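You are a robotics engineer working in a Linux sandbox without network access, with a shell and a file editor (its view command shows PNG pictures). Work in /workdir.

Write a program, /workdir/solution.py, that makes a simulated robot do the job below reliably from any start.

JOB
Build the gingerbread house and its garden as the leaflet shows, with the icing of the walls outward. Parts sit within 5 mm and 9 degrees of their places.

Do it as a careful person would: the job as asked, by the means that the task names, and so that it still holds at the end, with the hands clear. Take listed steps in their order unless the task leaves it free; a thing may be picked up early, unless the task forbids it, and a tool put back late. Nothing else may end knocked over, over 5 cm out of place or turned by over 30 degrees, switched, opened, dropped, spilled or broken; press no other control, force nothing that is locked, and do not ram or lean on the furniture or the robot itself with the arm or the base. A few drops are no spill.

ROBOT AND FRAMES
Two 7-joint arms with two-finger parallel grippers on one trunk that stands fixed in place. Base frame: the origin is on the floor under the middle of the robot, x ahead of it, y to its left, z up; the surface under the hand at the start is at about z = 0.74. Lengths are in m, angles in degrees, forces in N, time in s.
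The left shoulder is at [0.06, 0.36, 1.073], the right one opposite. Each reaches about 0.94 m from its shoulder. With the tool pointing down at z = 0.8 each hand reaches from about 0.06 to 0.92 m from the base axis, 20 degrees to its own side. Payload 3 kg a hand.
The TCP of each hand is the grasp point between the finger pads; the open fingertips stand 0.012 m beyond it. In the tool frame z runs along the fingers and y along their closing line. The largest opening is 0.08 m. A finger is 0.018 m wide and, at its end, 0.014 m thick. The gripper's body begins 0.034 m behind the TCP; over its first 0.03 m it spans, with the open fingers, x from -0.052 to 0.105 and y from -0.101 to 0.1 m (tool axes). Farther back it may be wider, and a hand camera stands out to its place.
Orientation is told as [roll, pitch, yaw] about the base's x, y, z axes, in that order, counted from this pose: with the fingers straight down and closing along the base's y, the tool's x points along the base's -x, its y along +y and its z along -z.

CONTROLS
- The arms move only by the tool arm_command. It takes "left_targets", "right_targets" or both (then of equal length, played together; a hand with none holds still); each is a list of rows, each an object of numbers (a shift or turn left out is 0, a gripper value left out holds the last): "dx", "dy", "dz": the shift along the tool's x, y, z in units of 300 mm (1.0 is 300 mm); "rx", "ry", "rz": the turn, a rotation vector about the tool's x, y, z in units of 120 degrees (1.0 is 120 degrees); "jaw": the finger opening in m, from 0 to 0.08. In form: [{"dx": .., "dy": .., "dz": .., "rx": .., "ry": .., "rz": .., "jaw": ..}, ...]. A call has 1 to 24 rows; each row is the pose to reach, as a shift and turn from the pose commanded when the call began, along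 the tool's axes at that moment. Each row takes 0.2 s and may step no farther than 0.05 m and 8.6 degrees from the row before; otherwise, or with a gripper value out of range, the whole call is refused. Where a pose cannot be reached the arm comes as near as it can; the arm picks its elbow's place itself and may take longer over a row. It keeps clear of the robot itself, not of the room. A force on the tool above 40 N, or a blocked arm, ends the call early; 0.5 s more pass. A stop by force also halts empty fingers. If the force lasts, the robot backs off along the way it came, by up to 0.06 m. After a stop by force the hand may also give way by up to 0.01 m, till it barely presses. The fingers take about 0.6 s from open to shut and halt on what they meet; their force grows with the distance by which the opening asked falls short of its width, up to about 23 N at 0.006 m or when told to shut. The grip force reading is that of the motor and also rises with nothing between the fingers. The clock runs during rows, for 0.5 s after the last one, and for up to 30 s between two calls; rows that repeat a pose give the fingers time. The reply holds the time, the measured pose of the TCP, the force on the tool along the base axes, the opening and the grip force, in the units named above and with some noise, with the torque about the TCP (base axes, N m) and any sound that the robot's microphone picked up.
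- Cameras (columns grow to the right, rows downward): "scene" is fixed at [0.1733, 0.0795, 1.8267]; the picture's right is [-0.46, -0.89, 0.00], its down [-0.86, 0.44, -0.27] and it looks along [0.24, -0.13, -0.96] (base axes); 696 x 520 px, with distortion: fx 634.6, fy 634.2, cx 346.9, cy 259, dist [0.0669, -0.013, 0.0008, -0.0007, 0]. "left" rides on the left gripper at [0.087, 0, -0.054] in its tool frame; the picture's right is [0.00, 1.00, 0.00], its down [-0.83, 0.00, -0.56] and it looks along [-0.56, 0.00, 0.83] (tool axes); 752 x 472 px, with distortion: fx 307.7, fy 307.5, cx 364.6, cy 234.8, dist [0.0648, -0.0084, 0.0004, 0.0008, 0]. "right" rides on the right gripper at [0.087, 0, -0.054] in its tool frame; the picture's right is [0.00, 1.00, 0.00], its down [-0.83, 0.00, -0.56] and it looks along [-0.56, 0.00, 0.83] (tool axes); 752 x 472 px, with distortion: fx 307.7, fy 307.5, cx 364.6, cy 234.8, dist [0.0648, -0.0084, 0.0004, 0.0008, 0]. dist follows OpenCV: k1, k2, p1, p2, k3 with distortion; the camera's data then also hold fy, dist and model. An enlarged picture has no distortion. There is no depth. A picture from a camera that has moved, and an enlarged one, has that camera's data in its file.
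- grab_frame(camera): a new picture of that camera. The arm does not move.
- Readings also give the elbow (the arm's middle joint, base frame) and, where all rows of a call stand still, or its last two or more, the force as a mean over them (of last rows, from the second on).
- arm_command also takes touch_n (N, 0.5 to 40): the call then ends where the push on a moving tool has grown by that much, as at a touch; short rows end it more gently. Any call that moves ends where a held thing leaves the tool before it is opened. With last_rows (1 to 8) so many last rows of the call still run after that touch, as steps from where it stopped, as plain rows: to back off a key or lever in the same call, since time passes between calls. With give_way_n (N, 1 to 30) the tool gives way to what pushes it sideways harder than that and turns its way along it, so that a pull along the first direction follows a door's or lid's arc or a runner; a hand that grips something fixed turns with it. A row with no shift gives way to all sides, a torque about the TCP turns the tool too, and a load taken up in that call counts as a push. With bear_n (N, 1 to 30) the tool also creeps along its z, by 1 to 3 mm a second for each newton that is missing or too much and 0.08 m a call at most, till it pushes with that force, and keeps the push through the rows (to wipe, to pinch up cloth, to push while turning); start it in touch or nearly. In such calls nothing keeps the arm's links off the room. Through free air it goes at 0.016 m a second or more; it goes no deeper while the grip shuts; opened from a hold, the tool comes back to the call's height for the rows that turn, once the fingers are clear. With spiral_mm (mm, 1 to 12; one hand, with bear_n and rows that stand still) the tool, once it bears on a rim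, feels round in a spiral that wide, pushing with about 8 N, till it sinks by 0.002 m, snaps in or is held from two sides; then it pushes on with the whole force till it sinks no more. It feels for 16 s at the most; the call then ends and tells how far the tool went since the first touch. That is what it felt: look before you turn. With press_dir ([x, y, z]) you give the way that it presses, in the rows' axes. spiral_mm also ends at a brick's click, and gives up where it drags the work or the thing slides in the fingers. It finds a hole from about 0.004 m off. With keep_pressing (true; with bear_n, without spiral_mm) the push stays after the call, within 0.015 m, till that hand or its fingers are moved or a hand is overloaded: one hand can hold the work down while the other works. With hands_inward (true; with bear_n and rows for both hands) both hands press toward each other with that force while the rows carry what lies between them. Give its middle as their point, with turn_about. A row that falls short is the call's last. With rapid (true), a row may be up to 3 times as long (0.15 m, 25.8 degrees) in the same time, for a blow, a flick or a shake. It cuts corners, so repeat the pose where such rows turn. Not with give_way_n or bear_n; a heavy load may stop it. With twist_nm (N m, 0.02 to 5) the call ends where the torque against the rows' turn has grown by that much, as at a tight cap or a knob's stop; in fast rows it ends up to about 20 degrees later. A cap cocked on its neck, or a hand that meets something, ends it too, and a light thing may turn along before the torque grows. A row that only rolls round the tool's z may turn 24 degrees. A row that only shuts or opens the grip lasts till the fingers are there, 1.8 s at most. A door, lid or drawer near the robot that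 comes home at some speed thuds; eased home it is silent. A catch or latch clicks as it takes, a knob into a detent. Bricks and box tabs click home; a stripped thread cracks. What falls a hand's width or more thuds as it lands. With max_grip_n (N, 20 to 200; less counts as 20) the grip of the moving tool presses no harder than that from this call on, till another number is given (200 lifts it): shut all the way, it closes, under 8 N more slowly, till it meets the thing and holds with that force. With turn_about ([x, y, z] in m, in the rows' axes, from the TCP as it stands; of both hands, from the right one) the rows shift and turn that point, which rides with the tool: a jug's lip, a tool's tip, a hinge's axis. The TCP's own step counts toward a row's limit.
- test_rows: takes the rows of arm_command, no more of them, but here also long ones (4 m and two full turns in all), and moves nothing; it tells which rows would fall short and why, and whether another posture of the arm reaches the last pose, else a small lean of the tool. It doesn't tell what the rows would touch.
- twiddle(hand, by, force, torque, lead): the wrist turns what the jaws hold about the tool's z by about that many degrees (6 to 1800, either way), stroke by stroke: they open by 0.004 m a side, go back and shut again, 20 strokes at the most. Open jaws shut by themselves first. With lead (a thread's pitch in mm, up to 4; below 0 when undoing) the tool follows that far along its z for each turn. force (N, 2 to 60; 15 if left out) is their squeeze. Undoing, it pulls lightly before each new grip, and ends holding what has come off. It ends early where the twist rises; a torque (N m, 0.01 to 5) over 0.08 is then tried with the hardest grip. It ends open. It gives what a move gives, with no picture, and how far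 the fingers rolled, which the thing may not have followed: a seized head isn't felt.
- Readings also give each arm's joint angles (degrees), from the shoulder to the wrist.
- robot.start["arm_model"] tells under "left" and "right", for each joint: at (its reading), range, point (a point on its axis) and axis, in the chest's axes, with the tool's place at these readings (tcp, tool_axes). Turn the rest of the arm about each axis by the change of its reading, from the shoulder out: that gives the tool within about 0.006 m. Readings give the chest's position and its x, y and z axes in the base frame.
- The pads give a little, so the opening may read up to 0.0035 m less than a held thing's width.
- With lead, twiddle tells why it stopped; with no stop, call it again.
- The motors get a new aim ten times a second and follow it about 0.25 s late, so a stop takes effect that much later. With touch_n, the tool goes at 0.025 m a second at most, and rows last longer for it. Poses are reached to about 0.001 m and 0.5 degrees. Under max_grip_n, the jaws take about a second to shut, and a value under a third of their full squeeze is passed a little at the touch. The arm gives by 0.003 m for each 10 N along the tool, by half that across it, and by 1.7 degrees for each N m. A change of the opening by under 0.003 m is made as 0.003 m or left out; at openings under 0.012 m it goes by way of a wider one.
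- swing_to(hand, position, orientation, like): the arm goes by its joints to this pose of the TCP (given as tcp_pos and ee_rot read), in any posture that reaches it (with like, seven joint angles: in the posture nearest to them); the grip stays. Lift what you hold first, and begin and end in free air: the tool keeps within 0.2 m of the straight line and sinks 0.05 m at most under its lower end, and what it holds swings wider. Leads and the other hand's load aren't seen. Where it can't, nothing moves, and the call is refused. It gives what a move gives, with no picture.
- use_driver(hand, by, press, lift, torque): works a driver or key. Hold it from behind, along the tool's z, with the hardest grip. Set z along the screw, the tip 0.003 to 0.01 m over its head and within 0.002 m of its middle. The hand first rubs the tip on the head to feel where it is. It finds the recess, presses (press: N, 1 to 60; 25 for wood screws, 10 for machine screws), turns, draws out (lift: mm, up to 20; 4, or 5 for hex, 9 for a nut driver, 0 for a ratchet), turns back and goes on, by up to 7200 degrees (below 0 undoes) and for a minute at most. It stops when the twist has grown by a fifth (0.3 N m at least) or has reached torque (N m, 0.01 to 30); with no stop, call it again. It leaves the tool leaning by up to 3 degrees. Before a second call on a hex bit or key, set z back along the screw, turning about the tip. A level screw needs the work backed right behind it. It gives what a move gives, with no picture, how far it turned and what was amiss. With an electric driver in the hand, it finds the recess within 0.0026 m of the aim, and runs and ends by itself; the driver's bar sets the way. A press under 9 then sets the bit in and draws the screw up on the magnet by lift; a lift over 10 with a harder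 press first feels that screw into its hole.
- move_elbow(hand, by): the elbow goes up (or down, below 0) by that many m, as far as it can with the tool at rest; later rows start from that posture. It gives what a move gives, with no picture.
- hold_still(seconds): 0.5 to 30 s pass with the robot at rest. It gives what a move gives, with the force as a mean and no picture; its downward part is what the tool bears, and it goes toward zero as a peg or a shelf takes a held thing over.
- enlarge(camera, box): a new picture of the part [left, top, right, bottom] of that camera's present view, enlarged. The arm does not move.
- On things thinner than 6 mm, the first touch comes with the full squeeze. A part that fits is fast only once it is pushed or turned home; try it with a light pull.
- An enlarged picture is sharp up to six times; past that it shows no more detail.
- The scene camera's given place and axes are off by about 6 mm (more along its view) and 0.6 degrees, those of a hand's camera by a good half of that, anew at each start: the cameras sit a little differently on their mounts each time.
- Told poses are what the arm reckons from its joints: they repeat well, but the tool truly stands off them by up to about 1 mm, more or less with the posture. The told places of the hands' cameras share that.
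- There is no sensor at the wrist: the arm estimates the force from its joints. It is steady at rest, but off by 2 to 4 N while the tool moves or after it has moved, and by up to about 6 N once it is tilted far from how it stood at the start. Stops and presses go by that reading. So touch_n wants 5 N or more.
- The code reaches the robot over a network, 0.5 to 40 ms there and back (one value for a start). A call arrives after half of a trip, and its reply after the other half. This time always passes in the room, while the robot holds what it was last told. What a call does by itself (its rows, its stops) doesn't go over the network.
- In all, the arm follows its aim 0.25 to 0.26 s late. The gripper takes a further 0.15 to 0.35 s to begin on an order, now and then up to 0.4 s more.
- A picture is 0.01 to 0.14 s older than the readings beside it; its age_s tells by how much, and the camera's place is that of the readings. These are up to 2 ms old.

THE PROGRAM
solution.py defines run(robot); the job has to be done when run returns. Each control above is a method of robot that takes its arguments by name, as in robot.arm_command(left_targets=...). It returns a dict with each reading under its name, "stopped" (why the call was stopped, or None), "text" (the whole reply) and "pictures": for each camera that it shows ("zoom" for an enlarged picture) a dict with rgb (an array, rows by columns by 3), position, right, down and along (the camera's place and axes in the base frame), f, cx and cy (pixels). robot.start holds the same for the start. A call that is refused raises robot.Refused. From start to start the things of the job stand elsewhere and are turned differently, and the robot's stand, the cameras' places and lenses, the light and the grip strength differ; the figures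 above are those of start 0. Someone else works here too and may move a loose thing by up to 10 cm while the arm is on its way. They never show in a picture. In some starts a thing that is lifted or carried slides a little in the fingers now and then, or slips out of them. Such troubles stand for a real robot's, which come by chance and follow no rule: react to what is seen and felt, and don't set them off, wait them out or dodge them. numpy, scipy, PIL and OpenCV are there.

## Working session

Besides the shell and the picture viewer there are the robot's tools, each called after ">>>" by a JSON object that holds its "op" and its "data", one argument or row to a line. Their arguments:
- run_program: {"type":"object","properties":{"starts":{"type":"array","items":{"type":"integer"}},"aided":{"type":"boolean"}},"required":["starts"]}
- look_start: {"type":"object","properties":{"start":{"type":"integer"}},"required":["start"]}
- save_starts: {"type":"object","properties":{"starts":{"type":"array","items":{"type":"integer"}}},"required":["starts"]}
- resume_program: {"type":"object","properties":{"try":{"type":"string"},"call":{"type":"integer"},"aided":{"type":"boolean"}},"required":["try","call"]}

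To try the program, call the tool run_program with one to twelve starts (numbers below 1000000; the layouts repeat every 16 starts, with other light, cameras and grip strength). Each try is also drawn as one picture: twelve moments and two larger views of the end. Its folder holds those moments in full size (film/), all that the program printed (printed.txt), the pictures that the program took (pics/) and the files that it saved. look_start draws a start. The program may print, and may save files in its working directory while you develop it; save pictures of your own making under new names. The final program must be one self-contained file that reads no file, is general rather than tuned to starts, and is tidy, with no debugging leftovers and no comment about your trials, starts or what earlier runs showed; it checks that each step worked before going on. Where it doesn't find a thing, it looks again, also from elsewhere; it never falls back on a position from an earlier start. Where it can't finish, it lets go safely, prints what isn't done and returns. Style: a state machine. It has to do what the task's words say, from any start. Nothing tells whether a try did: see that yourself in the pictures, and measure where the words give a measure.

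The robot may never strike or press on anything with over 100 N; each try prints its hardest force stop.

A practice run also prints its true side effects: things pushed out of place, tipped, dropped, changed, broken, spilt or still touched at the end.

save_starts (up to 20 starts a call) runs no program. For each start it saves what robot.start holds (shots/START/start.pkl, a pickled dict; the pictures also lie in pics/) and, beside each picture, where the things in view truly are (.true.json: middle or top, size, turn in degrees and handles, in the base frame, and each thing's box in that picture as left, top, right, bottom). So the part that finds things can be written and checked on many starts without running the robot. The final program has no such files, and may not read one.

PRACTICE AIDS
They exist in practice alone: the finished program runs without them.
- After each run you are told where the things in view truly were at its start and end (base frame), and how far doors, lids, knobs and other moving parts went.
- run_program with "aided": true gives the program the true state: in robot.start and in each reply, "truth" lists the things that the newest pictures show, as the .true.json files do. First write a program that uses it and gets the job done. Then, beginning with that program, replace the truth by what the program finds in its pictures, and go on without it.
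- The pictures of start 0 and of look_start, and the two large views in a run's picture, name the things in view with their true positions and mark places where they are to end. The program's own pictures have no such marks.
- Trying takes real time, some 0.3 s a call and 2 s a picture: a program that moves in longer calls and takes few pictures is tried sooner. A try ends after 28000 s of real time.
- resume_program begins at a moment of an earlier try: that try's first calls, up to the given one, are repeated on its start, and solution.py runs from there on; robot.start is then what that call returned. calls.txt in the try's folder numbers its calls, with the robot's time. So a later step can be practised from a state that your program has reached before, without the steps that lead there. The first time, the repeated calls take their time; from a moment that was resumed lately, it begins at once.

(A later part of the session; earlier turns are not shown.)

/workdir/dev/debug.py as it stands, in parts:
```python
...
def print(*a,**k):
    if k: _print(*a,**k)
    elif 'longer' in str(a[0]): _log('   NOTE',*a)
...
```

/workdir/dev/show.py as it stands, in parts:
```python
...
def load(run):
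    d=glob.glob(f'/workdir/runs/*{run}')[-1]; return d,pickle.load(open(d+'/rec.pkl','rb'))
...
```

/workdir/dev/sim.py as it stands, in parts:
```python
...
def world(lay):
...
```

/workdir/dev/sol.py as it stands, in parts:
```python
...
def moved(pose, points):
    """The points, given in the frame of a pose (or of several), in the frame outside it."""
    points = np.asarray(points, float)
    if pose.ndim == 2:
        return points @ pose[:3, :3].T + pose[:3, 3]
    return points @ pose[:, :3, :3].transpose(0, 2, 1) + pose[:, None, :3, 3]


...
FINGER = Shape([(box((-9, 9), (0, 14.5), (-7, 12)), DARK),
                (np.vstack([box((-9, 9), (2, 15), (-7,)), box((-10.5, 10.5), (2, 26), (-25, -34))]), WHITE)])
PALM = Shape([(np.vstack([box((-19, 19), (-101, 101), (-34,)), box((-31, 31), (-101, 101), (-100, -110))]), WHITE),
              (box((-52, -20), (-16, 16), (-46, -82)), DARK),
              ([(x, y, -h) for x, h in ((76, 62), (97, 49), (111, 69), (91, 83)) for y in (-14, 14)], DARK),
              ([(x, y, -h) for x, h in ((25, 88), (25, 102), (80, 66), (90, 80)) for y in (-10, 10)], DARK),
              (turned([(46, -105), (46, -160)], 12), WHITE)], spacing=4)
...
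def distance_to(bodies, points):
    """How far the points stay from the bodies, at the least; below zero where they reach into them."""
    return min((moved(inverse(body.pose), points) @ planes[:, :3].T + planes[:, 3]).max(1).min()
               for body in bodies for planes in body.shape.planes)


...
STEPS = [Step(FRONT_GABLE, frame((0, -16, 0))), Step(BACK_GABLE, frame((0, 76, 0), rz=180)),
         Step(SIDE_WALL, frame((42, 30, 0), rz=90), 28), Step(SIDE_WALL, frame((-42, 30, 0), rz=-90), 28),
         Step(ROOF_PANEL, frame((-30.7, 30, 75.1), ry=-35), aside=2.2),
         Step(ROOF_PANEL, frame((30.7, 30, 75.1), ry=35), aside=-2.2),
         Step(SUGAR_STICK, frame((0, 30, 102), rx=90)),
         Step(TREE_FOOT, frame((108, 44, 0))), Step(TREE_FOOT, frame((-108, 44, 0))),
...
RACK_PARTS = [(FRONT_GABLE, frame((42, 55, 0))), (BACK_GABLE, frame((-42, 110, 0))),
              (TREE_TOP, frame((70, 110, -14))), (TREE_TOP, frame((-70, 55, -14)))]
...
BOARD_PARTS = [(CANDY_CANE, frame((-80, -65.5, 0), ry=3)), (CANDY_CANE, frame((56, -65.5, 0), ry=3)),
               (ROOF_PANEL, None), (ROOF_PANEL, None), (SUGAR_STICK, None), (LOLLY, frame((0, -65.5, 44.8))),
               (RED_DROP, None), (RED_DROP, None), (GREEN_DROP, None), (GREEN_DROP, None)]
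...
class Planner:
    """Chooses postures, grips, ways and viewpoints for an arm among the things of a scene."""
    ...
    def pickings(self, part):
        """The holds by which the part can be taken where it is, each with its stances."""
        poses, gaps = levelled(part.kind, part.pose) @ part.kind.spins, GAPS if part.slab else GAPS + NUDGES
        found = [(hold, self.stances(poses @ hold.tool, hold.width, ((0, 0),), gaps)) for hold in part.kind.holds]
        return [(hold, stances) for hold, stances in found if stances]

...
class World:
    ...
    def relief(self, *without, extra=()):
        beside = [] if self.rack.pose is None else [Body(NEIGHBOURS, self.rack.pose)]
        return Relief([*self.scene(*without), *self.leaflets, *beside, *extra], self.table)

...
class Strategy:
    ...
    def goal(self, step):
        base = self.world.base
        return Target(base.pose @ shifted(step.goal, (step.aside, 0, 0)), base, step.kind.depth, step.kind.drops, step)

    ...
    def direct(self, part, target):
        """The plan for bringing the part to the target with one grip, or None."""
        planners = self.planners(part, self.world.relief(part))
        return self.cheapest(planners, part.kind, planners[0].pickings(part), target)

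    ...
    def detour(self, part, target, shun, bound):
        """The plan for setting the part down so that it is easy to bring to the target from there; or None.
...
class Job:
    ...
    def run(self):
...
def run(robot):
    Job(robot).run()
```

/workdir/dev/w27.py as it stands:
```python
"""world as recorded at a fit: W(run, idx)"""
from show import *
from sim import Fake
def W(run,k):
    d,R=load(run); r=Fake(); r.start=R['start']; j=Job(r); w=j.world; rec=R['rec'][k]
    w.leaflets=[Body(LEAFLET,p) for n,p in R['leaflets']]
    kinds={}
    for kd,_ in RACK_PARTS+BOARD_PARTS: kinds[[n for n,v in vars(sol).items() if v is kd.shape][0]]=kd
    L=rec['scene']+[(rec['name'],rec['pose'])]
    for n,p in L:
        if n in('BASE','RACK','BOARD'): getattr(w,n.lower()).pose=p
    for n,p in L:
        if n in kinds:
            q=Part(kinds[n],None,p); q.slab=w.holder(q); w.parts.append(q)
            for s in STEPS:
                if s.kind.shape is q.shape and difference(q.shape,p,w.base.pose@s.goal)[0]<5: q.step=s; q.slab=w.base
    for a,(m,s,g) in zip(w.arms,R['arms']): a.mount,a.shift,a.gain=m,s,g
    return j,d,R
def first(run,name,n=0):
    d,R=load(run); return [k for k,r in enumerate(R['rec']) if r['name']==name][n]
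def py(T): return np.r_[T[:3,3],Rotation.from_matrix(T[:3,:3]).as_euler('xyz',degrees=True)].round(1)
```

View /workdir/pics/a.png

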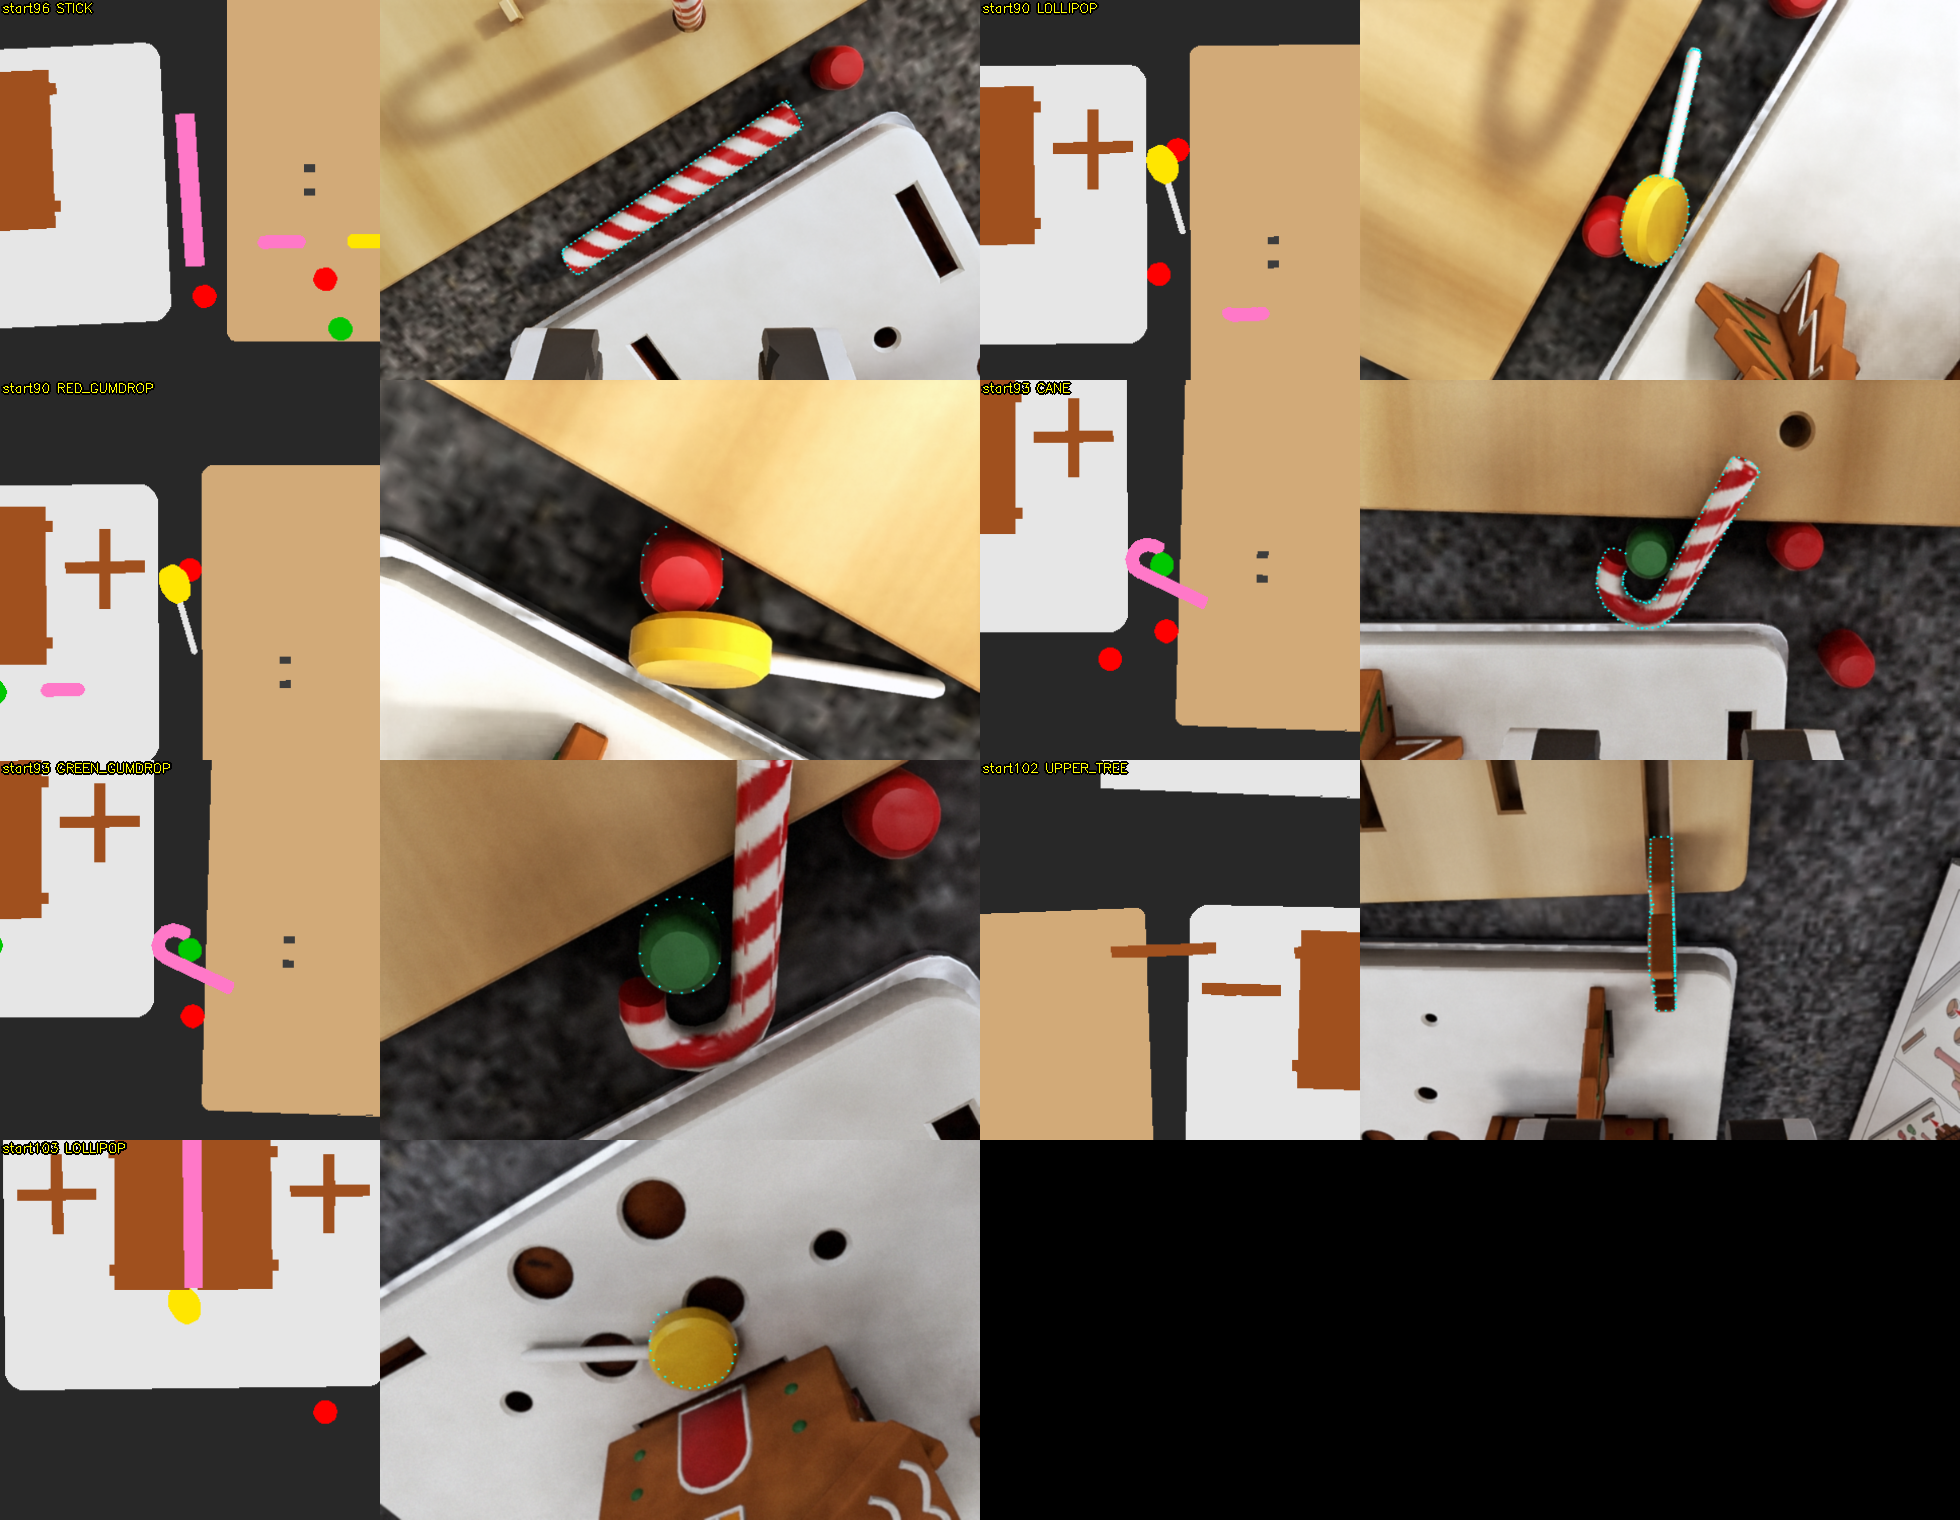

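```bash
cd /workdir/dev/src; cat 30_vision.py 35_search.py
```

```text
# --------------------------------------------------------------------------------------- vision

def likeness(rgb, white=None):
    """How much each pixel looks like each of the seven colours, from 0 to 1.

    Unless it is told how bright white is, white is judged against the rest of its row.
    """
    hue, sat, val = np.moveaxis(cv2.cvtColor(rgb / np.float32(255), cv2.COLOR_RGB2HSV), -1, 0)
    dull = 0.33 if white else np.clip(0.75 * sat.max(-1, keepdims=True), 0.33, 0.45)
    white = white or np.maximum(rgb.min(-1).max(-1, keepdims=True), 110)
    hue = (hue + 60) % 360 - 60
    lit = ramp(val, 0.04, 0.1)
    pale = rgb.min(-1) / white
    past_red = ramp(hue - np.minimum(5 + 14 * val, 12), -2.5, 2.5)
    past_ginger = ramp(hue - 15 * sat - 12 * val, 7.5, 13)
    past_wood = ramp(hue + 30 * sat, 56, 62) * ramp(hue + 15 * sat, 42, 47)
    past_yellow = ramp(hue, 65, 85)
    return np.stack([past_red * (1 - past_ginger) * ramp(sat, 0.3, 0.5) * lit,
                     past_ginger * (1 - past_wood) * ramp(sat, 0.2, 0.32) * ramp(val, 0.08, 0.2),
                     (1 - past_red) * ramp(hue, -25, -15) * ramp(sat, 0.22, 0.42) * ramp(val, 0.08, 0.18),
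                     past_yellow * ramp(hue, 185, 165) * ramp(sat, 0.15, 0.3) * lit,
                     past_wood * (1 - past_yellow) * ramp(sat, 0.25, 0.4) * ramp(val, 0.09, 0.17),
                     ramp(pale, 0.42, 0.68) * ramp(sat, dull, dull - 0.13),
                     ramp(pale, 0.62, 0.36)], -1).astype(np.float32)


def channels(colour):
    """The seven flags of a colour, or of each of several."""
    return (np.asarray(colour)[..., None] >> np.arange(7) & 1).astype(np.float32)


def in_glare(body, colour, behind):
    """The colours, with that of wood added to ginger on a body that faces the light, unless wood lies behind."""
    faces_up = abs(body.pose[2, np.argmin(np.ptp(body.shape.corners, axis=0))]) > 0.6
    return colour | WOOD * (faces_up & (colour == GINGER) & (behind != WOOD))


def cast(origin, rays, bodies):
    """For each ray: how far it gets, which of the bodies it meets (-1 for none) and the colour there."""
    reach, which, colour = np.full(len(rays), np.inf), np.full(len(rays), -1), np.zeros(len(rays), int)
    for index, body in enumerate(bodies):
        near = np.flatnonzero(norm(np.cross(rays, body.centre - origin)) < body.shape.radius)
        if not near.size:
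            continue
        start, ways = moved(inverse(body.pose), origin), rays[near] @ body.pose[:3, :3]
        for planes, paint in zip(body.shape.planes, body.shape.colours):
            enter, leave = crossing(planes, start, ways)
            hit = (enter < leave) & (enter > 10) & (enter < reach[near])
            reach[near[hit]], which[near[hit]], colour[near[hit]] = enter[hit], index, paint
    return reach, which, colour


def crossing(planes, starts, ways):
    """Where lines enter and leave a convex piece."""
    slope = ways @ planes[:, :3].T + 1e-9
    reach = -(starts @ planes[:, :3].T + planes[:, 3]) / slope
    return np.where(slope < 0, reach, -np.inf).max(-1), np.where(slope > 0, reach, np.inf).min(-1)


Edges = namedtuple("Edges", "point seen normal pixel expected")


class Camera:
    """A camera at a pose, with the lens told in one of its pictures and the hands that may stand in its view."""

    def __init__(self, picture, pose, hands):
        self.pose, self.hands = pose, hands
        self.focus = np.array([picture["f"], picture.get("fy", picture["f"])])
        self.middle = np.array([picture["cx"], picture["cy"]]) - 0.5
        self.lens = np.array(picture.get("dist", np.zeros(5)))[:4]
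        self.size = np.array(picture["rgb"].shape[1::-1])

    @property
    def origin(self):
        return self.pose[:3, 3]

    def project(self, points):
        """The pixels of points, and whether they lie in the picture."""
        local = moved(inverse(self.pose), points).astype(np.float32)
        depth = np.maximum(local[..., 2], 1)
        x, y = np.clip(local[..., 0] / depth, -1.6, 1.6), np.clip(local[..., 1] / depth, -1.6, 1.6)
        k1, k2, p1, p2 = self.lens.astype(np.float32)
        rr = x * x + y * y
        swell = 1 + rr * (k1 + k2 * rr)
        u = (x * swell + 2 * p1 * x * y + p2 * (rr + 2 * x * x)) * self.focus[0] + self.middle[0]
        v = (y * swell + 2 * p2 * x * y + p1 * (rr + 2 * y * y)) * self.focus[1] + self.middle[1]
        inside = (u > 0) & (v > 0) & (u < self.size[0] - 1) & (v < self.size[1] - 1) & (local[..., 2] > 10)
        return np.stack([u, v], -1).astype(np.float32), inside

    def sees(self, points, scene, margin=2.0):
        """Whether each point lies in the picture with nothing before it."""
        reach = cast(self.origin, unit(points - self.origin), scene + self.hands)[0]
        return self.project(points)[1] & (reach > norm(points - self.origin) - margin)

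    def outline(self, body, scene):
        """The samples of the body's rim that stand out against what lies behind them."""
        rim, turn = body.shape.rim, body.pose[:3, :3]
        facing = np.einsum("sfk,sk->sf", rim.faces, moved(inverse(body.pose), self.origin) - rim.point) > 0
        index = np.flatnonzero(facing[:, 0] != facing[:, 1])
        points, tangents = moved(body.pose, rim.point[index]), rim.tangent[index] @ turn.T
        normals = unit(np.cross(tangents, points - self.origin))
        normals *= np.sign((normals * (rim.outward[index] @ turn.T)).sum(1))[:, None]
        depth = norm(points - self.origin)
        aside = np.maximum(0.8, 1.5 * depth / self.focus[0])[:, None] * normals
        reach, which, behind = (values.reshape(2, -1) for values in cast(
            self.origin, unit(np.vstack([points - aside, points + aside]) - self.origin), [body] + scene + self.hands))
        colour = rim.colour[index] & ~behind[1]
        good = ((which[0] == 0) & (reach[1] > depth - 4) & (colour > 0) & self.project(points)[1]
                & (np.abs((tangents * unit(points - self.origin)).sum(1)) < 0.94))
        weight, colour = np.where(colour == rim.colour[index], 1, 0.5), in_glare(body, colour, behind[1])
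        return index[good], points[good], tangents[good], normals[good], colour[good], weight[good]

    def information(self, body, scene, point):
        """What a picture would tell about the body's shift and turn at a point, as the inverse of a covariance."""
        index, points, _, normals, _, weight = self.outline(body, scene)
        slopes = np.c_[normals, np.radians(np.cross(points - point, normals))]
        return slopes.T * weight @ slopes * min(0.3, 20 / max(len(index), 1)) / 0.5 ** 2


class View(Camera):
    """A camera with its picture."""

    def __init__(self, picture, pose, hands, gain):
        super().__init__(picture, pose, hands)
        self.rgb = cv2.GaussianBlur(picture["rgb"].astype(np.float32), (0, 0), 0.6) * np.float32(gain)
        self.maps = {}

    def sample(self, image, points):
        """The image at a two-dimensional array of points, and whether each lies in it."""
        pixels, inside = self.project(points)
        return cv2.remap(image, pixels, None, cv2.INTER_LINEAR), inside

    def tint(self, points):
        """The colour cast at points that should be white."""
        rgb, inside = self.sample(self.rgb, points[None])
        white = np.median(rgb[inside], 0)
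        return white / white.mean()

    def cover(self, bodies, colour=-1):
        """The pixels that the bodies, or their pieces of one colour, take up."""
        mask = np.zeros(self.rgb.shape[:2], np.uint8)
        for body in bodies:
            for corners in itertools.compress(body.shape.pieces, body.shape.colours & colour):
                pixels, inside = self.project(moved(body.pose, np.linspace(corners, corners.mean(0), 3).reshape(-1, 3)))
                if inside.any():
                    cv2.fillConvexPoly(mask, cv2.convexHull(np.int32(pixels + 0.5)), 1)
        return cv2.dilate(mask, np.ones((5, 5))) > 0

    def map(self, colour):
        """A picture of 1 where the colour is, -1 where it is not and 0 where the robot hides the view."""
        if colour not in self.maps:
            ours = np.minimum(likeness(self.rgb, 200.0) @ channels(colour), 1)
            self.maps[colour] = np.float32((2 * ours - 1) * ~self.cover(self.hands))
        return self.maps[colour]

    def edges(self, body, scene, reach):
        """Looks across the body's outline, as far as reach, for the steps where its colour ends."""
        index, points, tangents, normals, colour, weight = self.outline(body, scene)
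        if len(index) < 4:
            return None
        pixel = np.median(norm(points - self.origin)) / self.focus[0]
        step = max(0.7 * pixel, reach / 12)
        across = np.arange(-int(reach / step) - 6, int(reach / step) + 7) * step
        rgb, inside = self.sample(self.rgb, points[:, None] + across[:, None] * normals[:, None])
        ours = np.minimum((likeness(rgb) * channels(colour)[:, None]).sum(-1), 1)
        ours = ndimage.grey_closing(ours, size=(1, int(3 / step) | 1))
        drop = ndimage.correlate1d(ours, np.array([1, 1, 1, 0, -1, -1, -1]) / 3)[:, 5:-5]
        rows = np.arange(len(index))[:, None]
        best = np.argmax(drop * (1 - 0.35 * (across[5:-5] / (reach + step)) ** 2), 1)[:, None]
        window = rgb[rows, best + np.arange(11)]
        change = unit(window[:, 1:4].mean(1) - window[:, 7:10].mean(1))
        slope = np.einsum("stk,sk->st", window[:, :-2] - window[:, 2:], change)
        peak = 2 + np.argmax(slope[:, 2:7], 1)[:, None]
        before, at, after = slope[rows, peak + (-1, 0, 1)].T
        fine = np.clip(0.5 * (before - after) / np.minimum(before - 2 * at + after, -1e-3), -1, 1)
        shift = across[(best + peak + 1)[:, 0]] + fine * step
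        found = (drop[rows, best][:, 0] > 0.3) & inside[rows, best + 5][:, 0]
        seen = (points + shift[:, None] * normals)[found]
        return Edges(body.shape.rim.point[index[found]], seen, unit(np.cross(tangents[found], seen - self.origin)),
                     pixel, weight.sum())

    def fill(self, body, scene):
        """The share of the body's visible area that has its colour, and the share of the body that is visible.

        In glare, yellow looks like wood too.
        """
        points = moved(body.pose, body.shape.core)
        rays = unit(points - self.origin)
        _, which, colour = cast(self.origin, rays, [body] + scene + self.hands)
        trays = [other for other in scene if other.shape.colours[0] == WOOD]
        colour = in_glare(body, colour, cast(self.origin, rays, trays)[2])
        rgb, inside = self.sample(self.rgb, points[None])
        shown = inside[0] & (which == 0)
        ours = np.minimum((likeness(rgb, 170.0)[0] * channels(colour | WOOD * (colour == YELLOW))).sum(-1), 1)
        return ours[shown].sum() / max(shown.sum(), 1), shown.mean()

    def icing(self, wall, scene):
        """Evidence that the -y face of a wall is the iced one; below zero where it is seen to be plain."""
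        points = moved(wall.pose, WALL_FACE)
        squarely = ramp(angle(self.origin - wall.centre, -wall.pose[:3, 1]), 78, 60)
        blue = self.sample(self.rgb, points[None])[0][0, self.sees(points, scene), 2]
        return squarely * (blue.size and ((blue > 1.8 * np.median(blue) + 6).sum() - 0.025 * blue.size))


Fit = namedtuple("Fit", "pose quality last support covariance")
FREE = (10, 10, 10, 20, 20, 20)
SLIDING = (10, 10, 0.01, 0.02, 0.02, 5)


def fit(body, views, scene, spread=FREE, reaches=(5, 3, 2, 1.5), axes=None):
    """Moves the body's outline onto the edges in the views.

    spread is how far it may shift along and turn about the given axes (else its own).  The result's quality,
    from 0 to 1, tells how well all views agree with it, and last the same for the last view alone.
    """
    axes = shifted(body.pose, body.centre - body.pose[:3, 3]) if axes is None else axes
    start, count = inverse(axes) @ body.pose, len(views)
    prior = np.r_[spread, np.repeat([0.7] * (count - 1) + [0.15], 3)] ** -2.0
    state, information = np.zeros(6 + 3 * count), np.diag(prior)

    def as_seen(k):
        return Body(body.shape, axes @ shifted(twist(state[:6]), state[6 + 3 * k:9 + 3 * k]) @ start)

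    def misses(k, edges):
        points = moved(as_seen(k).pose, edges.point)
        return points, ((points - edges.seen) * edges.normal).sum(1)

    found = {}
    for reach in reaches:
        found = {k: edges for k, view in enumerate(views) if (edges := view.edges(as_seen(k), scene, reach))}
        for tolerance in np.array([0.6, 0.35, 0.2, 0.2]) * reach:
            information, pull = np.diag(prior), -prior * state
            for k, edges in found.items():
                points, miss = misses(k, edges)
                normals = edges.normal @ axes[:3, :3]
                slopes = np.zeros((len(miss), len(state)))
                slopes[:, :3] = slopes[:, 6 + 3 * k:9 + 3 * k] = normals
                slopes[:, 3:6] = np.radians(np.cross(moved(inverse(axes), points) - state[:3], normals))
                weight = 1 / (1 + (miss / max(tolerance, 0.6 * edges.pixel)) ** 2) ** 1.5
                weight *= min(1, 60 / edges.expected) / (0.15 + 0.4 * edges.pixel) ** 2
                information += slopes.T * weight @ slopes
                pull -= slopes.T * weight @ miss
            state += np.linalg.solve(information, pull)
    scores = np.zeros((count, 3))
    for k, edges in found.items():
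        support = ramp(np.abs(misses(k, edges)[1]) / (0.3 + 0.7 * edges.pixel), 2, 1).sum()
        fill, shown = views[k].fill(as_seen(k), scene)
        scores[k] = *np.multiply((min(support / edges.expected, 1), support), ramp(fill, 0.1, 0.75)), shown
    quality = scores[:, 0] @ scores[:, 2] / max(scores[:, 2].sum(), 0.25)
    return Fit(axes @ twist(state[:6]) @ start, quality, scores[-1, 0], scores[:, 1].sum(), inverse(information)[:6, :6])


def fit_either(body, views, scene, tight, loose, margin, axes=None):
    """The fit within the tight spread, unless one within the loose spread is better by the margin."""
    near = fit(body, views, scene, tight, (2.5, 1.5), axes)
    far = fit(body, views, scene, loose, (8, 5, 3, 2, 1.5), axes)
    return far if far.quality > near.quality + margin else near


def plan_view(views, colour, xs, ys, z):
    """What the views show of a colour on a level, as an array over (y, x) from -1 to 1; 0 where none sees it."""
    points = np.stack(np.broadcast_arrays(xs[None, :], ys[:, None], z), -1)
    values = np.array([view.sample(view.map(colour), points)[0] for view in views])
    return np.float32(values.sum(0) / np.maximum((values != 0).sum(0), 1))


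def match_template(views, colour, z, template, area, step, yaws, count=1):
    """The best places and turns, as (score, pose), of a template on a level: a function of x and y to weights."""
    xs, ys = np.arange(*area[0], step), np.arange(*area[1], step)
    top = plan_view(views, colour, xs, ys, z)
    x, y = np.meshgrid(*[np.arange(-int(230 / step), int(230 / step) + 1) * step] * 2)
    best, turn = np.full(top.shape, -1, np.float32), np.zeros(top.shape)
    for yaw in yaws:
        cos, sin = np.cos(np.radians(yaw)), np.sin(np.radians(yaw))
        weights = np.float32(template(cos * x + sin * y, cos * y - sin * x))
        score = cv2.filter2D(top, -1, weights / np.abs(weights).sum(), borderType=cv2.BORDER_CONSTANT)
        turn[score > best] = yaw
        best = np.maximum(best, score)
    peaks = []
    for _ in range(count):
        row, column = np.unravel_index(np.argmax(best), best.shape)
        peaks.append((best[row, column], frame((xs[column], ys[row], z), rz=turn[row, column])))
        best[np.hypot(xs - xs[column], ys[:, None] - ys[row]) < 200] = -1
    return peaks


def slab_template(shape):
    """Weights for the top of a slab: for its face, against a band round it and against its holes."""
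    def weights(x, y):
        beyond = np.maximum(np.abs(x) - shape.corners[:, 0].max(), np.abs(y) - shape.corners[:, 1].max())
        result = np.select([beyond < -20, beyond < 0, beyond < 16], [0.25, 1.0, -1.0])
        for hole in shape.holes:
            (x0, y0, _), (x1, y1, _) = hole.min(0), hole.max(0)
            result[(x > x0) & (x < x1) & (y > y0) & (y < y1)] = -4
        return result
    return weights


def leaflet_template(x, y):
    """Weights for the foot of a leaflet that leans toward +y."""
    return np.select([(np.abs(x) < 205) & (y > 0) & (y < 30), (np.abs(x) < 228) & (y > -22) & (y < 8)], [1.0, -1.0])


def calibrate(shots, base):
    """The errors of the cameras' mounts, the offsets of the arms and the pose of the base.

    Each shot is (arm number, pose of the camera as told, fit of the base in its picture).
    """
    jitter = np.diag([0.35, 0.35, 0.35, 0.06, 0.06, 0.06]) ** 2
    whiten = [np.linalg.cholesky(np.linalg.inv(2 * found.covariance + jitter)).T for _, _, found in shots]
    spread = np.array([4, 4, 5, 0.6, 0.6, 0.6] * 2 + [1.0] * 6 + [50, 50, 1.0, 20])

    def unpack(x):
        return twist(x[:12].reshape(2, 6)), x[12:18].reshape(2, 3), base @ frame(x[18:21], rz=x[21])

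    def errors(x):
        mounts, shifts, pose = unpack(x)
        misses = [weight @ offset(found.pose, told @ inverse(shifted(told @ mounts[arm], shifts[arm])) @ pose)
                  for (arm, told, found), weight in zip(shots, whiten)]
        return np.concatenate(misses + [x / spread])

    return unpack(least_squares(errors, np.zeros(22), loss="soft_l1", f_scale=2.0).x)


def ground(points, slabs, table):
    """The height of the table, or of the slab on it, under each point."""
    height = np.full(points.shape[:-1], table)
    for body in slabs:
        local = moved(inverse(body.pose), points)
        height[(np.abs(local[..., :2]) < body.shape.pieces[0][:, :2].max(0)).all(-1)] = body.pose[2, 3]
    return height


class Search:
    """Looks for a loose thing in views of a scene, by where its colours agree in all of the views."""

    TURNS = twist(np.c_[np.zeros((2500, 3)), Rotation.random(2500, 0).as_rotvec(degrees=True)])

    def __init__(self, kind, views, scene, floor):
        self.shape, self.views, self.scene, self.floor = kind.shape, views, scene, floor
        self.random = np.random.default_rng(0)
        self.mark = self.shape.colours[0]
        self.marked = self.shape.core[self.shape.core_colour == self.mark]
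        self.maps = {colour: [self.unexplained(view, colour) for view in views] for colour in set(self.shape.colours)}
        self.anchor = frame(-self.marked.mean(0))
        self.rests = np.array([frame(rz=yaw) @ rest for rest in kind.rests for yaw in range(0, 360, 10)]) @ inverse(self.anchor)
        self.rests[:, :2, 3] = 0

    def unexplained(self, view, colour):
        """The view's map of a colour with stripes and icing closed, and with 0 where known things may have that colour."""
        colour = RED if colour == STRIPED else colour
        image = view.map(colour)
        if self.mark == STRIPED or colour == GINGER:
            width = int(view.focus[0] / (45 if colour == GINGER else 30)) | 1
            image = cv2.morphologyEx(image, cv2.MORPH_CLOSE, cv2.getStructuringElement(cv2.MORPH_ELLIPSE, (width, width)))
        return image * ~view.cover(self.scene, colour | GINGER * (colour in (RED, GREEN)))

    def seeds(self, area, count):
        """Points in the area, a pair of corners, where something of the thing's colour seems to be."""
        step, size = 4.0, norm(self.marked - self.marked.mean(0)).max()
        xs, ys, zs = (np.arange(low, high, step) for low, high in zip(*area))
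        points = np.stack(np.meshgrid(zs, ys, xs, indexing="ij")[::-1], -1)
        votes = sum(np.maximum(view.sample(image, points.reshape(-1, len(xs), 3))[0], -0.5)
                    for view, image in zip(self.views, self.maps[self.mark])).reshape(points.shape[:3])
        votes = ndimage.gaussian_filter(np.maximum(votes - 0.8, 0) * (points[..., 2] > self.floor(points[0])),
                                        min(size / 3, 9) / step)
        seeds = []
        while len(seeds) < count and votes.max() > 0.03:
            seeds.append(points.reshape(-1, 3)[np.argmax(votes)])
            votes[norm(points - seeds[-1]) < min(1.3 * size, 30)] = 0
        return seeds

    def agreement(self, poses, weights):
        """For each pose: how well the thing would lie within its colours in the views, and above the ground."""
        total = 0.0
        for colour, images in self.maps.items():
            points = moved(poses, self.shape.core[self.shape.core_colour == colour])
            values = sum(weight * view.sample(image, points)[0]
                         for view, image, weight in zip(self.views, images, weights) if weight) / weights.sum()
            total += (values - 2 * ramp(self.floor(points) - points[..., 2], 0, 8)).mean(1) / len(self.maps)
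        return total

    def climb(self, poses, weights, resting):
        """From some of the best of these poses, climbs to better agreement; a resting thing only slides and spins."""
        starts = []
        for pose in poses[np.argsort(-self.agreement(poses @ self.anchor, weights))[:200]]:
            if len(starts) < 3 and all(difference(self.shape, pose, other)[1] > 35 for other in starts):
                starts.append(pose)
        for pose in starts:
            upright = np.abs(pose[2, :3])
            spread = np.r_[np.ptp(self.marked, axis=0) / 7 + 1.5, 10, 10, 10] * (np.r_[1 - upright, upright] if resting else 1)
            for _ in range(8):
                steps = self.random.normal(size=(120, 6)) * spread
                scores = self.agreement(pose @ twist(steps) @ self.anchor, weights)
                best = np.argsort(-scores)[:15]
                pose, spread = pose @ twist(steps[best].mean(0)), 0.4 * spread + 0.6 * steps[best].std(0)
            yield scores[best].mean() + 0.25 * resting, pose @ self.anchor

    def guesses(self, seed):
        """Some different poses near the seed that agree well with the views, each after its score."""
        weights = np.array([view.sees(seed + box((-5, 5), (-5, 5), (3,)), self.scene, 8).mean() for view in self.views])
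        if np.count_nonzero(weights) < 2:
            return []
        return [*self.climb(frame(seed) @ self.TURNS, weights, False),
                *self.climb(frame((*seed[:2], self.floor(seed[None])[0])) @ self.rests, weights, True)]

    def fits(self, area, count=6):
        """The fits of the shape in the area, the best first."""
        guesses = sorted((guess for seed in self.seeds(area, count) for guess in self.guesses(seed)), key=lambda g: -g[0])
        fits = [(score, fit(Body(self.shape, pose), self.views, self.scene, reaches=(6, 4, 2.5, 1.5)))
                for score, pose in guesses[:2 * count] if score > max(0.1, guesses[0][0] - 0.45)]
        return [found for _, found in sorted(fits, key=lambda pair: -pair[1].quality - 0.5 * pair[0])]
```

```bash
cd /workdir/dev; cp -r src src_bak9; cat ed.py; cat > t41.py <<'E'
from t40 import *
import cProfile,pstats,time
d,R=load('041_start96'); k=[i for i,r in enumerate(R['rec']) if r['step']==17 and r['who']=='refine'][0]
j,d,R=W('041_start96',k); w=j.world; p=w.parts[-1]; print(p.kind.name,py(p.pose),{kd.name:len(kd.holds) for kd,_ in RACK_PARTS+BOARD_PARTS})
t=time.time(); rl=w.relief(p); print('relief',time.time()-t, len(FINGER.skin),len(PALM.skin))
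g=j.strategy.goal(STEPS[17])
t=time.time(); pk=Planner(w.arms[1],rl).pickings(p); print('pickings',time.time()-t,len(pk))
t=time.time(); r=j.strategy.direct(p,g); print('direct',time.time()-t,r and r.cost)
cProfile.run('r=j.strategy.detour(p,g,None,np.inf)','/tmp/p'); pstats.Stats('/tmp/p').sort_stats('cumtime').print_stats(14)
for lay in range(16):
    from sim import world
    w=world(lay).world; print(lay,[round(float(distance_to([w.base],moved(s.pose,s.shape.skin)))) for s in (w.rack,w.board)],end='; ')
E
OMP_NUM_THREADS=1 python t41.py | cut -c1-200 | grep -v "^$"
```

```text
import glob
def path(f): return f if f.startswith('/') else glob.glob('/workdir/dev/src/'+f+'*')[0]
def sub(f,a,b):
    f=path(f); s=open(f).read(); assert s.count(a)==1,(f,s.count(a),a[:80]); open(f,'w').write(s.replace(a,b))
def between(f,a,z,b):
    """replace from the start of a up to the start of z (or the end if z is None)"""
    f=path(f); s=open(f).read(); assert s.count(a)==1,(f,s.count(a),a); i=s.index(a); j=len(s) if z is None else s.index(z,i+1); open(f,'w').write(s[:i]+b+s[j:])
red gumdrop [ 385.7 -186.6  739.8    0.     0.2   25.7] {'front gable': 20, 'back gable': 20, 'upper tree half': 38, 'side wall': 14, 'lower tree half': 26, 'fence': 74, 'candy cane': 90, 'roof panel'
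relief 0.27891969680786133 219 2731
pickings 0.3801393508911133 34
direct 0.9868431091308594 9.79532138275384
Sat Dec 26 00:17:59 2026    /tmp/p
         3438844 function calls (3437700 primitive calls) in 7.953 seconds
   Ordered by: cumulative time
   List reduced from 213 to 14 due to restriction <14>
   ncalls  tottime  percall  cumtime  percall filename:lineno(function)
        1    0.000    0.000    7.954    7.954 {built-in method builtins.exec}
        1    0.001    0.001    7.954    7.954 <string>:1(<module>)
        1    0.001    0.001    7.953    7.953 /workdir/dev/sol.py:1724(detour)
        5    0.001    0.000    5.595    1.119 /workdir/dev/sol.py:1691(cheapest)
        9    0.002    0.000    5.594    0.622 /workdir/dev/sol.py:1262(plan)
       23    0.008    0.000    3.985    0.173 /workdir/dev/sol.py:1233(best_stance)
      491    0.683    0.001    3.806    0.008 /workdir/dev/sol.py:925(solve)
      521    0.091    0.000    3.433    0.007 /workdir/dev/sol.py:1209(stances)
      160    0.007    0.000    3.411    0.021 /workdir/dev/sol.py:1198(posture)
     1894    0.040    0.000    2.896    0.002 /workdir/dev/sol.py:1130(hand_clearance)
     5510    1.735    0.000    2.354    0.000 /workdir/dev/sol.py:1123(clearance)
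        2    0.003    0.001    1.834    0.917 /workdir/dev/sol.py:1251(pickings)
      189    0.003    0.000    1.607    0.009 /workdir/dev/sol.py:1257(placings)
     8921    0.966    0.000    1.275    0.000 /workdir/dev/sol.py:908(forward)
0 [21, 45]; 1 [20, 41]; 2 [25, 39]; 3 [17, 57]; 4 [20, 34]; 5 [62, 65]; 6 [26, 45]; 7 [19, 44]; 8 [22, 53]; 9 [46, 49]; 10 [35, 36]; 11 [16, 57]; 12 [21, 37]; 13 [32, 41]; 14 [17, 56]; 15 [23, 56]; 
```

```bash
cd /workdir/dev; grep -n "^18 " ../runs/041_start92/log.txt | head -3; awk '/^18 PICK/{f=1} f' ../runs/041_start92/log.txt | grep -v "fit_part\|anchor\|follow" | cut -c1-210 | sed -n 1,62p
```

```text
900:18 CHOOSE call 809 clock 1382
901:18 PLAN call 809 clock 1382
903:18 PICK call 809 clock 1382
18 PICK call 809 clock 1382
   #572 approach FENCE v[813] q=0.88/0.88 s130 d=[-0.3 -1.  -0.  -0.4 -0.   0.6]
   opening 7.6 squeeze 11 width 8
18 CARRY call 817 clock 1397
   cost 1.4 gap 7 drop 1.5 height 26 tool [ 532.8 -115.4  781.7   -0.    30.   -85.4]
18 ALIGN call 822 clock 1413
   SETBACK the part slipped out of the fingers
18 RECOVER call 823 clock 1415
18 CHOOSE call 826 clock 1419
18 SEARCH call 826 clock 1419
   cpu 4.0
18 CHOOSE call 835 clock 1430
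18 PLAN call 835 clock 1430
   fence left cost 3.0 w 8 hold [ 0.  0. 22.  0. 30.  0.] gap 7 tool [467.6 333.1 779.6   2.3  30.1 -89.3]
18 PICK call 835 clock 1430
   #581 approach FENCE v[840] q=0.98/0.98 s144 d=[ 0.2 -0.8  0.  -0.5 -0.   0.1]
   opening 7.6 squeeze 9 width 8
18 CARRY call 844 clock 1449
   STOP 848 arm_command row 8 (left hand): the force on the tool changed by as much as was asked; the commanded pose now lies on the row's line, as far along as the tool got [array([ 1.1,  0. , -0.6]), array([-
   SETBACK the left hand met something on its way
18 RECOVER call 848 clock 1461
18 CARRY call 849 clock 1462
   STOP 850 arm_command row 3 (left hand): the force on the tool changed by as much as was asked; the commanded pose now lies on the row's line, as far along as the tool got [array([1.2, 0.2, 1. ]), array([-0.5
   SETBACK the left hand was held up
18 RECOVER call 850 clock 1464
18 CARRY call 851 clock 1464
   STOP 852 arm_command row 4 (left hand): the force on the tool changed by as much as was asked; the commanded pose now lies on the row's line, as far along as the tool got [array([ 2.3, -0.1,  1.3]), array([-
   SETBACK the left hand was held up
18 RECOVER call 852 clock 1466
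18 CARRY call 853 clock 1467
   cost 3.4 gap 7 drop 0.8 height 26 tool [467.6 333.1 779.6   2.3  30.1 -89.3]
18 ALIGN call 856 clock 1476
   #582 has_turned FENCE v[858] q=0.96/0.96 s97 d=[-0.3 -0.4 -0.1 -0.1 -0.   0.3]
   #583 rival FENCE v[858] q=0.89/0.89 s92 d=[-6.4 -0.2  2.2  0.1 12.3  0.8]
   #584 rival FENCE v[858] q=0.92/0.92 s98 d=[-3.5 -0.3  1.  -0.   5.4  0.7]
   #585 rival FENCE v[858] q=0.97/0.97 s100 d=[  5.9  -0.4   0.4  -0.2 -14.4   0.2]
   #586 rival FENCE v[858] q=0.91/0.91 s92 d=[  8.6  -0.4   2.5  -0.1 -16.4  -0.1]
18 SEAT call 858 clock 1477
   STOP 860 arm_command row 8 (left hand): the force on the tool changed by as much as was asked; the commanded pose now lies on the row's line, as far along as the tool got [array([-0.9, -0.3, -1. ]), array([-
   #587 has_turned FENCE v[863] q=0.99/0.99 s99 d=[-0.3 -0.5 -0.1 -0.2  0.1  0.2]
   #588 rival FENCE v[863] q=0.93/0.93 s92 d=[-7.6 -0.3  2.5  0.2 15.7  0.5]
   #589 rival FENCE v[863] q=0.96/0.96 s98 d=[-5.4 -0.4  1.3 -0.1  9.4  0.4]
   #590 rival FENCE v[863] q=0.97/0.97 s94 d=[  5.5  -0.5   0.5  -0.2 -11.6   0. ]
   #591 rival FENCE v[863] q=0.92/0.92 s91 d=[  8.6  -0.5   2.7  -0.2 -17.3  -0.1]
18 RELEASE call 863 clock 1484
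18 CHOOSE call 866 clock 1488
18 PLAN call 866 clock 1488
   fence left cost 4.6 w 8 hold [ 0.  0. 32.  0. -0.  0.] gap 7 tool [467.3 333.1 789.6   2.    0.1 -90.5]
18 PICK call 866 clock 1488
   #592 approach FENCE v[870] q=0.97/0.97 s140 d=[-0.2  0.5 -0.  -0.4  0.   0.2]
   opening 7.6 squeeze 11 width 8
18 CARRY call 874 clock 1501
   STOP 878 arm_command row 8 (left hand): the force on the tool changed by as much as was asked; the commanded pose now lies on the row's line, as far along as the tool got [array([ 1.5, -1.1,  2.5]), array([ 
   SETBACK the left hand met something on its way
18 RECOVER call 878 clock 1513
18 CARRY call 879 clock 1514
   STOP 880 arm_command row 3 (left hand): the force on the tool changed by as much as was asked; the commanded pose now lies on the row's line, as far along as the tool got [array([0.8, 0.3, 4.4]), array([ 0.9
   SETBACK the left hand was held up
18 RECOVER call 880 clock 1515
18 CARRY call 881 clock 1516
   STOP 882 arm_command row 4 (left hand): the force on the tool changed by as much as was asked; the commanded pose now lies on the row's line, as far along as the tool got [array([-0.7,  0.2,  3.8]), array([ 
   SETBACK the left hand was held up
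```

```bash
cd /workdir/dev; awk '/^18 PICK/{f=1} f' ../runs/041_start92/log.txt | grep -v "anchor\|follow\|rival" | cut -c1-130 | sed -n 62,120p; tail -30 ../runs/041_start92/printed.txt | cut -c1-200
```

```text
18 RECOVER call 882 clock 1517
18 CARRY call 883 clock 1518
   cost 3.2 gap 7 drop 0.8 height 26 tool [467.3 333.1 789.6   2.    0.1 -90.5]
18 ALIGN call 886 clock 1527
   #593 has_turned FENCE v[888] q=0.98/0.98 s93 d=[ 0.6 -0.5  0.3 -0.3 -0.4 -0.1]
18 SEAT call 888 clock 1528
   #598 has_turned FENCE v[892] q=0.97/0.97 s91 d=[ 0.4 -0.6  0.4 -0.2 -0.4  0. ]
18 RELEASE call 892 clock 1534
18 CHOOSE call 895 clock 1538
18 PLAN call 895 clock 1538
   fence right cost 3.2 w 8 hold [  0.   0.  22.  -0. -30. 180.] gap 7 tool [467.6 333.1 779.6  -2.3 -30.1  90.7]
18 PICK call 895 clock 1538
   #603 approach FENCE v[901] q=0.94/0.94 s118 d=[-0.9  1.2  0.1 -0.2 -0.1 -0.2]
   opening 7.6 squeeze 8 width 8
18 CARRY call 905 clock 1558
   STOP 909 arm_command row 8 (right hand): the force on the tool changed by as much as was asked; the commanded pose now lies on 
   SETBACK the right hand met something on its way
18 RECOVER call 909 clock 1570
18 CARRY call 910 clock 1571
   STOP 911 arm_command row 4 (right hand): the force on the tool changed by as much as was asked; the commanded pose now lies on 
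   SETBACK the right hand was held up
18 RECOVER call 911 clock 1572
18 CARRY call 912 clock 1573
   cost 3.7 gap 7 drop 0.8 height 26 tool [467.6 333.1 779.6  -2.3 -30.1  90.7]
18 ALIGN call 915 clock 1581
   #604 has_turned FENCE v[917] q=0.71/0.71 s30 d=[-0.4  0.2  0.3  0.   0.   0.3]
18 SEAT call 917 clock 1582
   #608 has_turned FENCE v[921] q=0.65/0.65 s23 d=[ 0.   0.3  0.1  0.1 -0.1  0.3]
18 RELEASE call 921 clock 1588
18 CHOOSE call 924 clock 1592
   NOTE SKIPPED
19 CHOOSE call 924 clock 1592
19 PLAN call 924 clock 1592
   fence left cost 4.7 w 8 hold [  0.   0.  32.   0.  15. 180.] gap 7 tool [467.3 333.1 789.6  -2.   14.8  89. ]
19 PICK call 924 clock 1592
   #611 approach FENCE v[930] q=0.73/0.73 s104 d=[ 0.7  1.  -0.1 -0.4 -0.  -0.4]
   opening 7.6 squeeze 11 width 8
19 CARRY call 934 clock 1610
   cost 2.0 gap 4 drop 5 height 26 tool [517.   79.9 791.7   0.   15.   94.6]
19 ALIGN call 937 clock 1616
   #614 has_turned FENCE v[939] q=1.00/1.00 s99 d=[-0.   0.4 -0.3  0.1  0.2 -0.1]
19 SEAT call 939 clock 1617
   #621 has_turned FENCE v[943] q=0.86/0.86 s82 d=[ 0.   0.4 -0.2  0.1  0.2 -0.1]
19 RELEASE call 943 clock 1622
19 VERIFY call 946 clock 1626
   #628 judge FENCE v[948] q=0.99/0.99 s146 d=[-0.3  1.2  0.7  0.1  0.1  0.2]
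   #629 judge FENCE v[948] q=0.99/0.99 s146 d=[-0.2  1.3  1.   0.2 -0.4  0.2]
   placed [1.4 0.2] short 0.0
-1 INSPECT call 948 clock 1627
-1 PARK call 948 clock 1627
END calls 950 cpu 242
```

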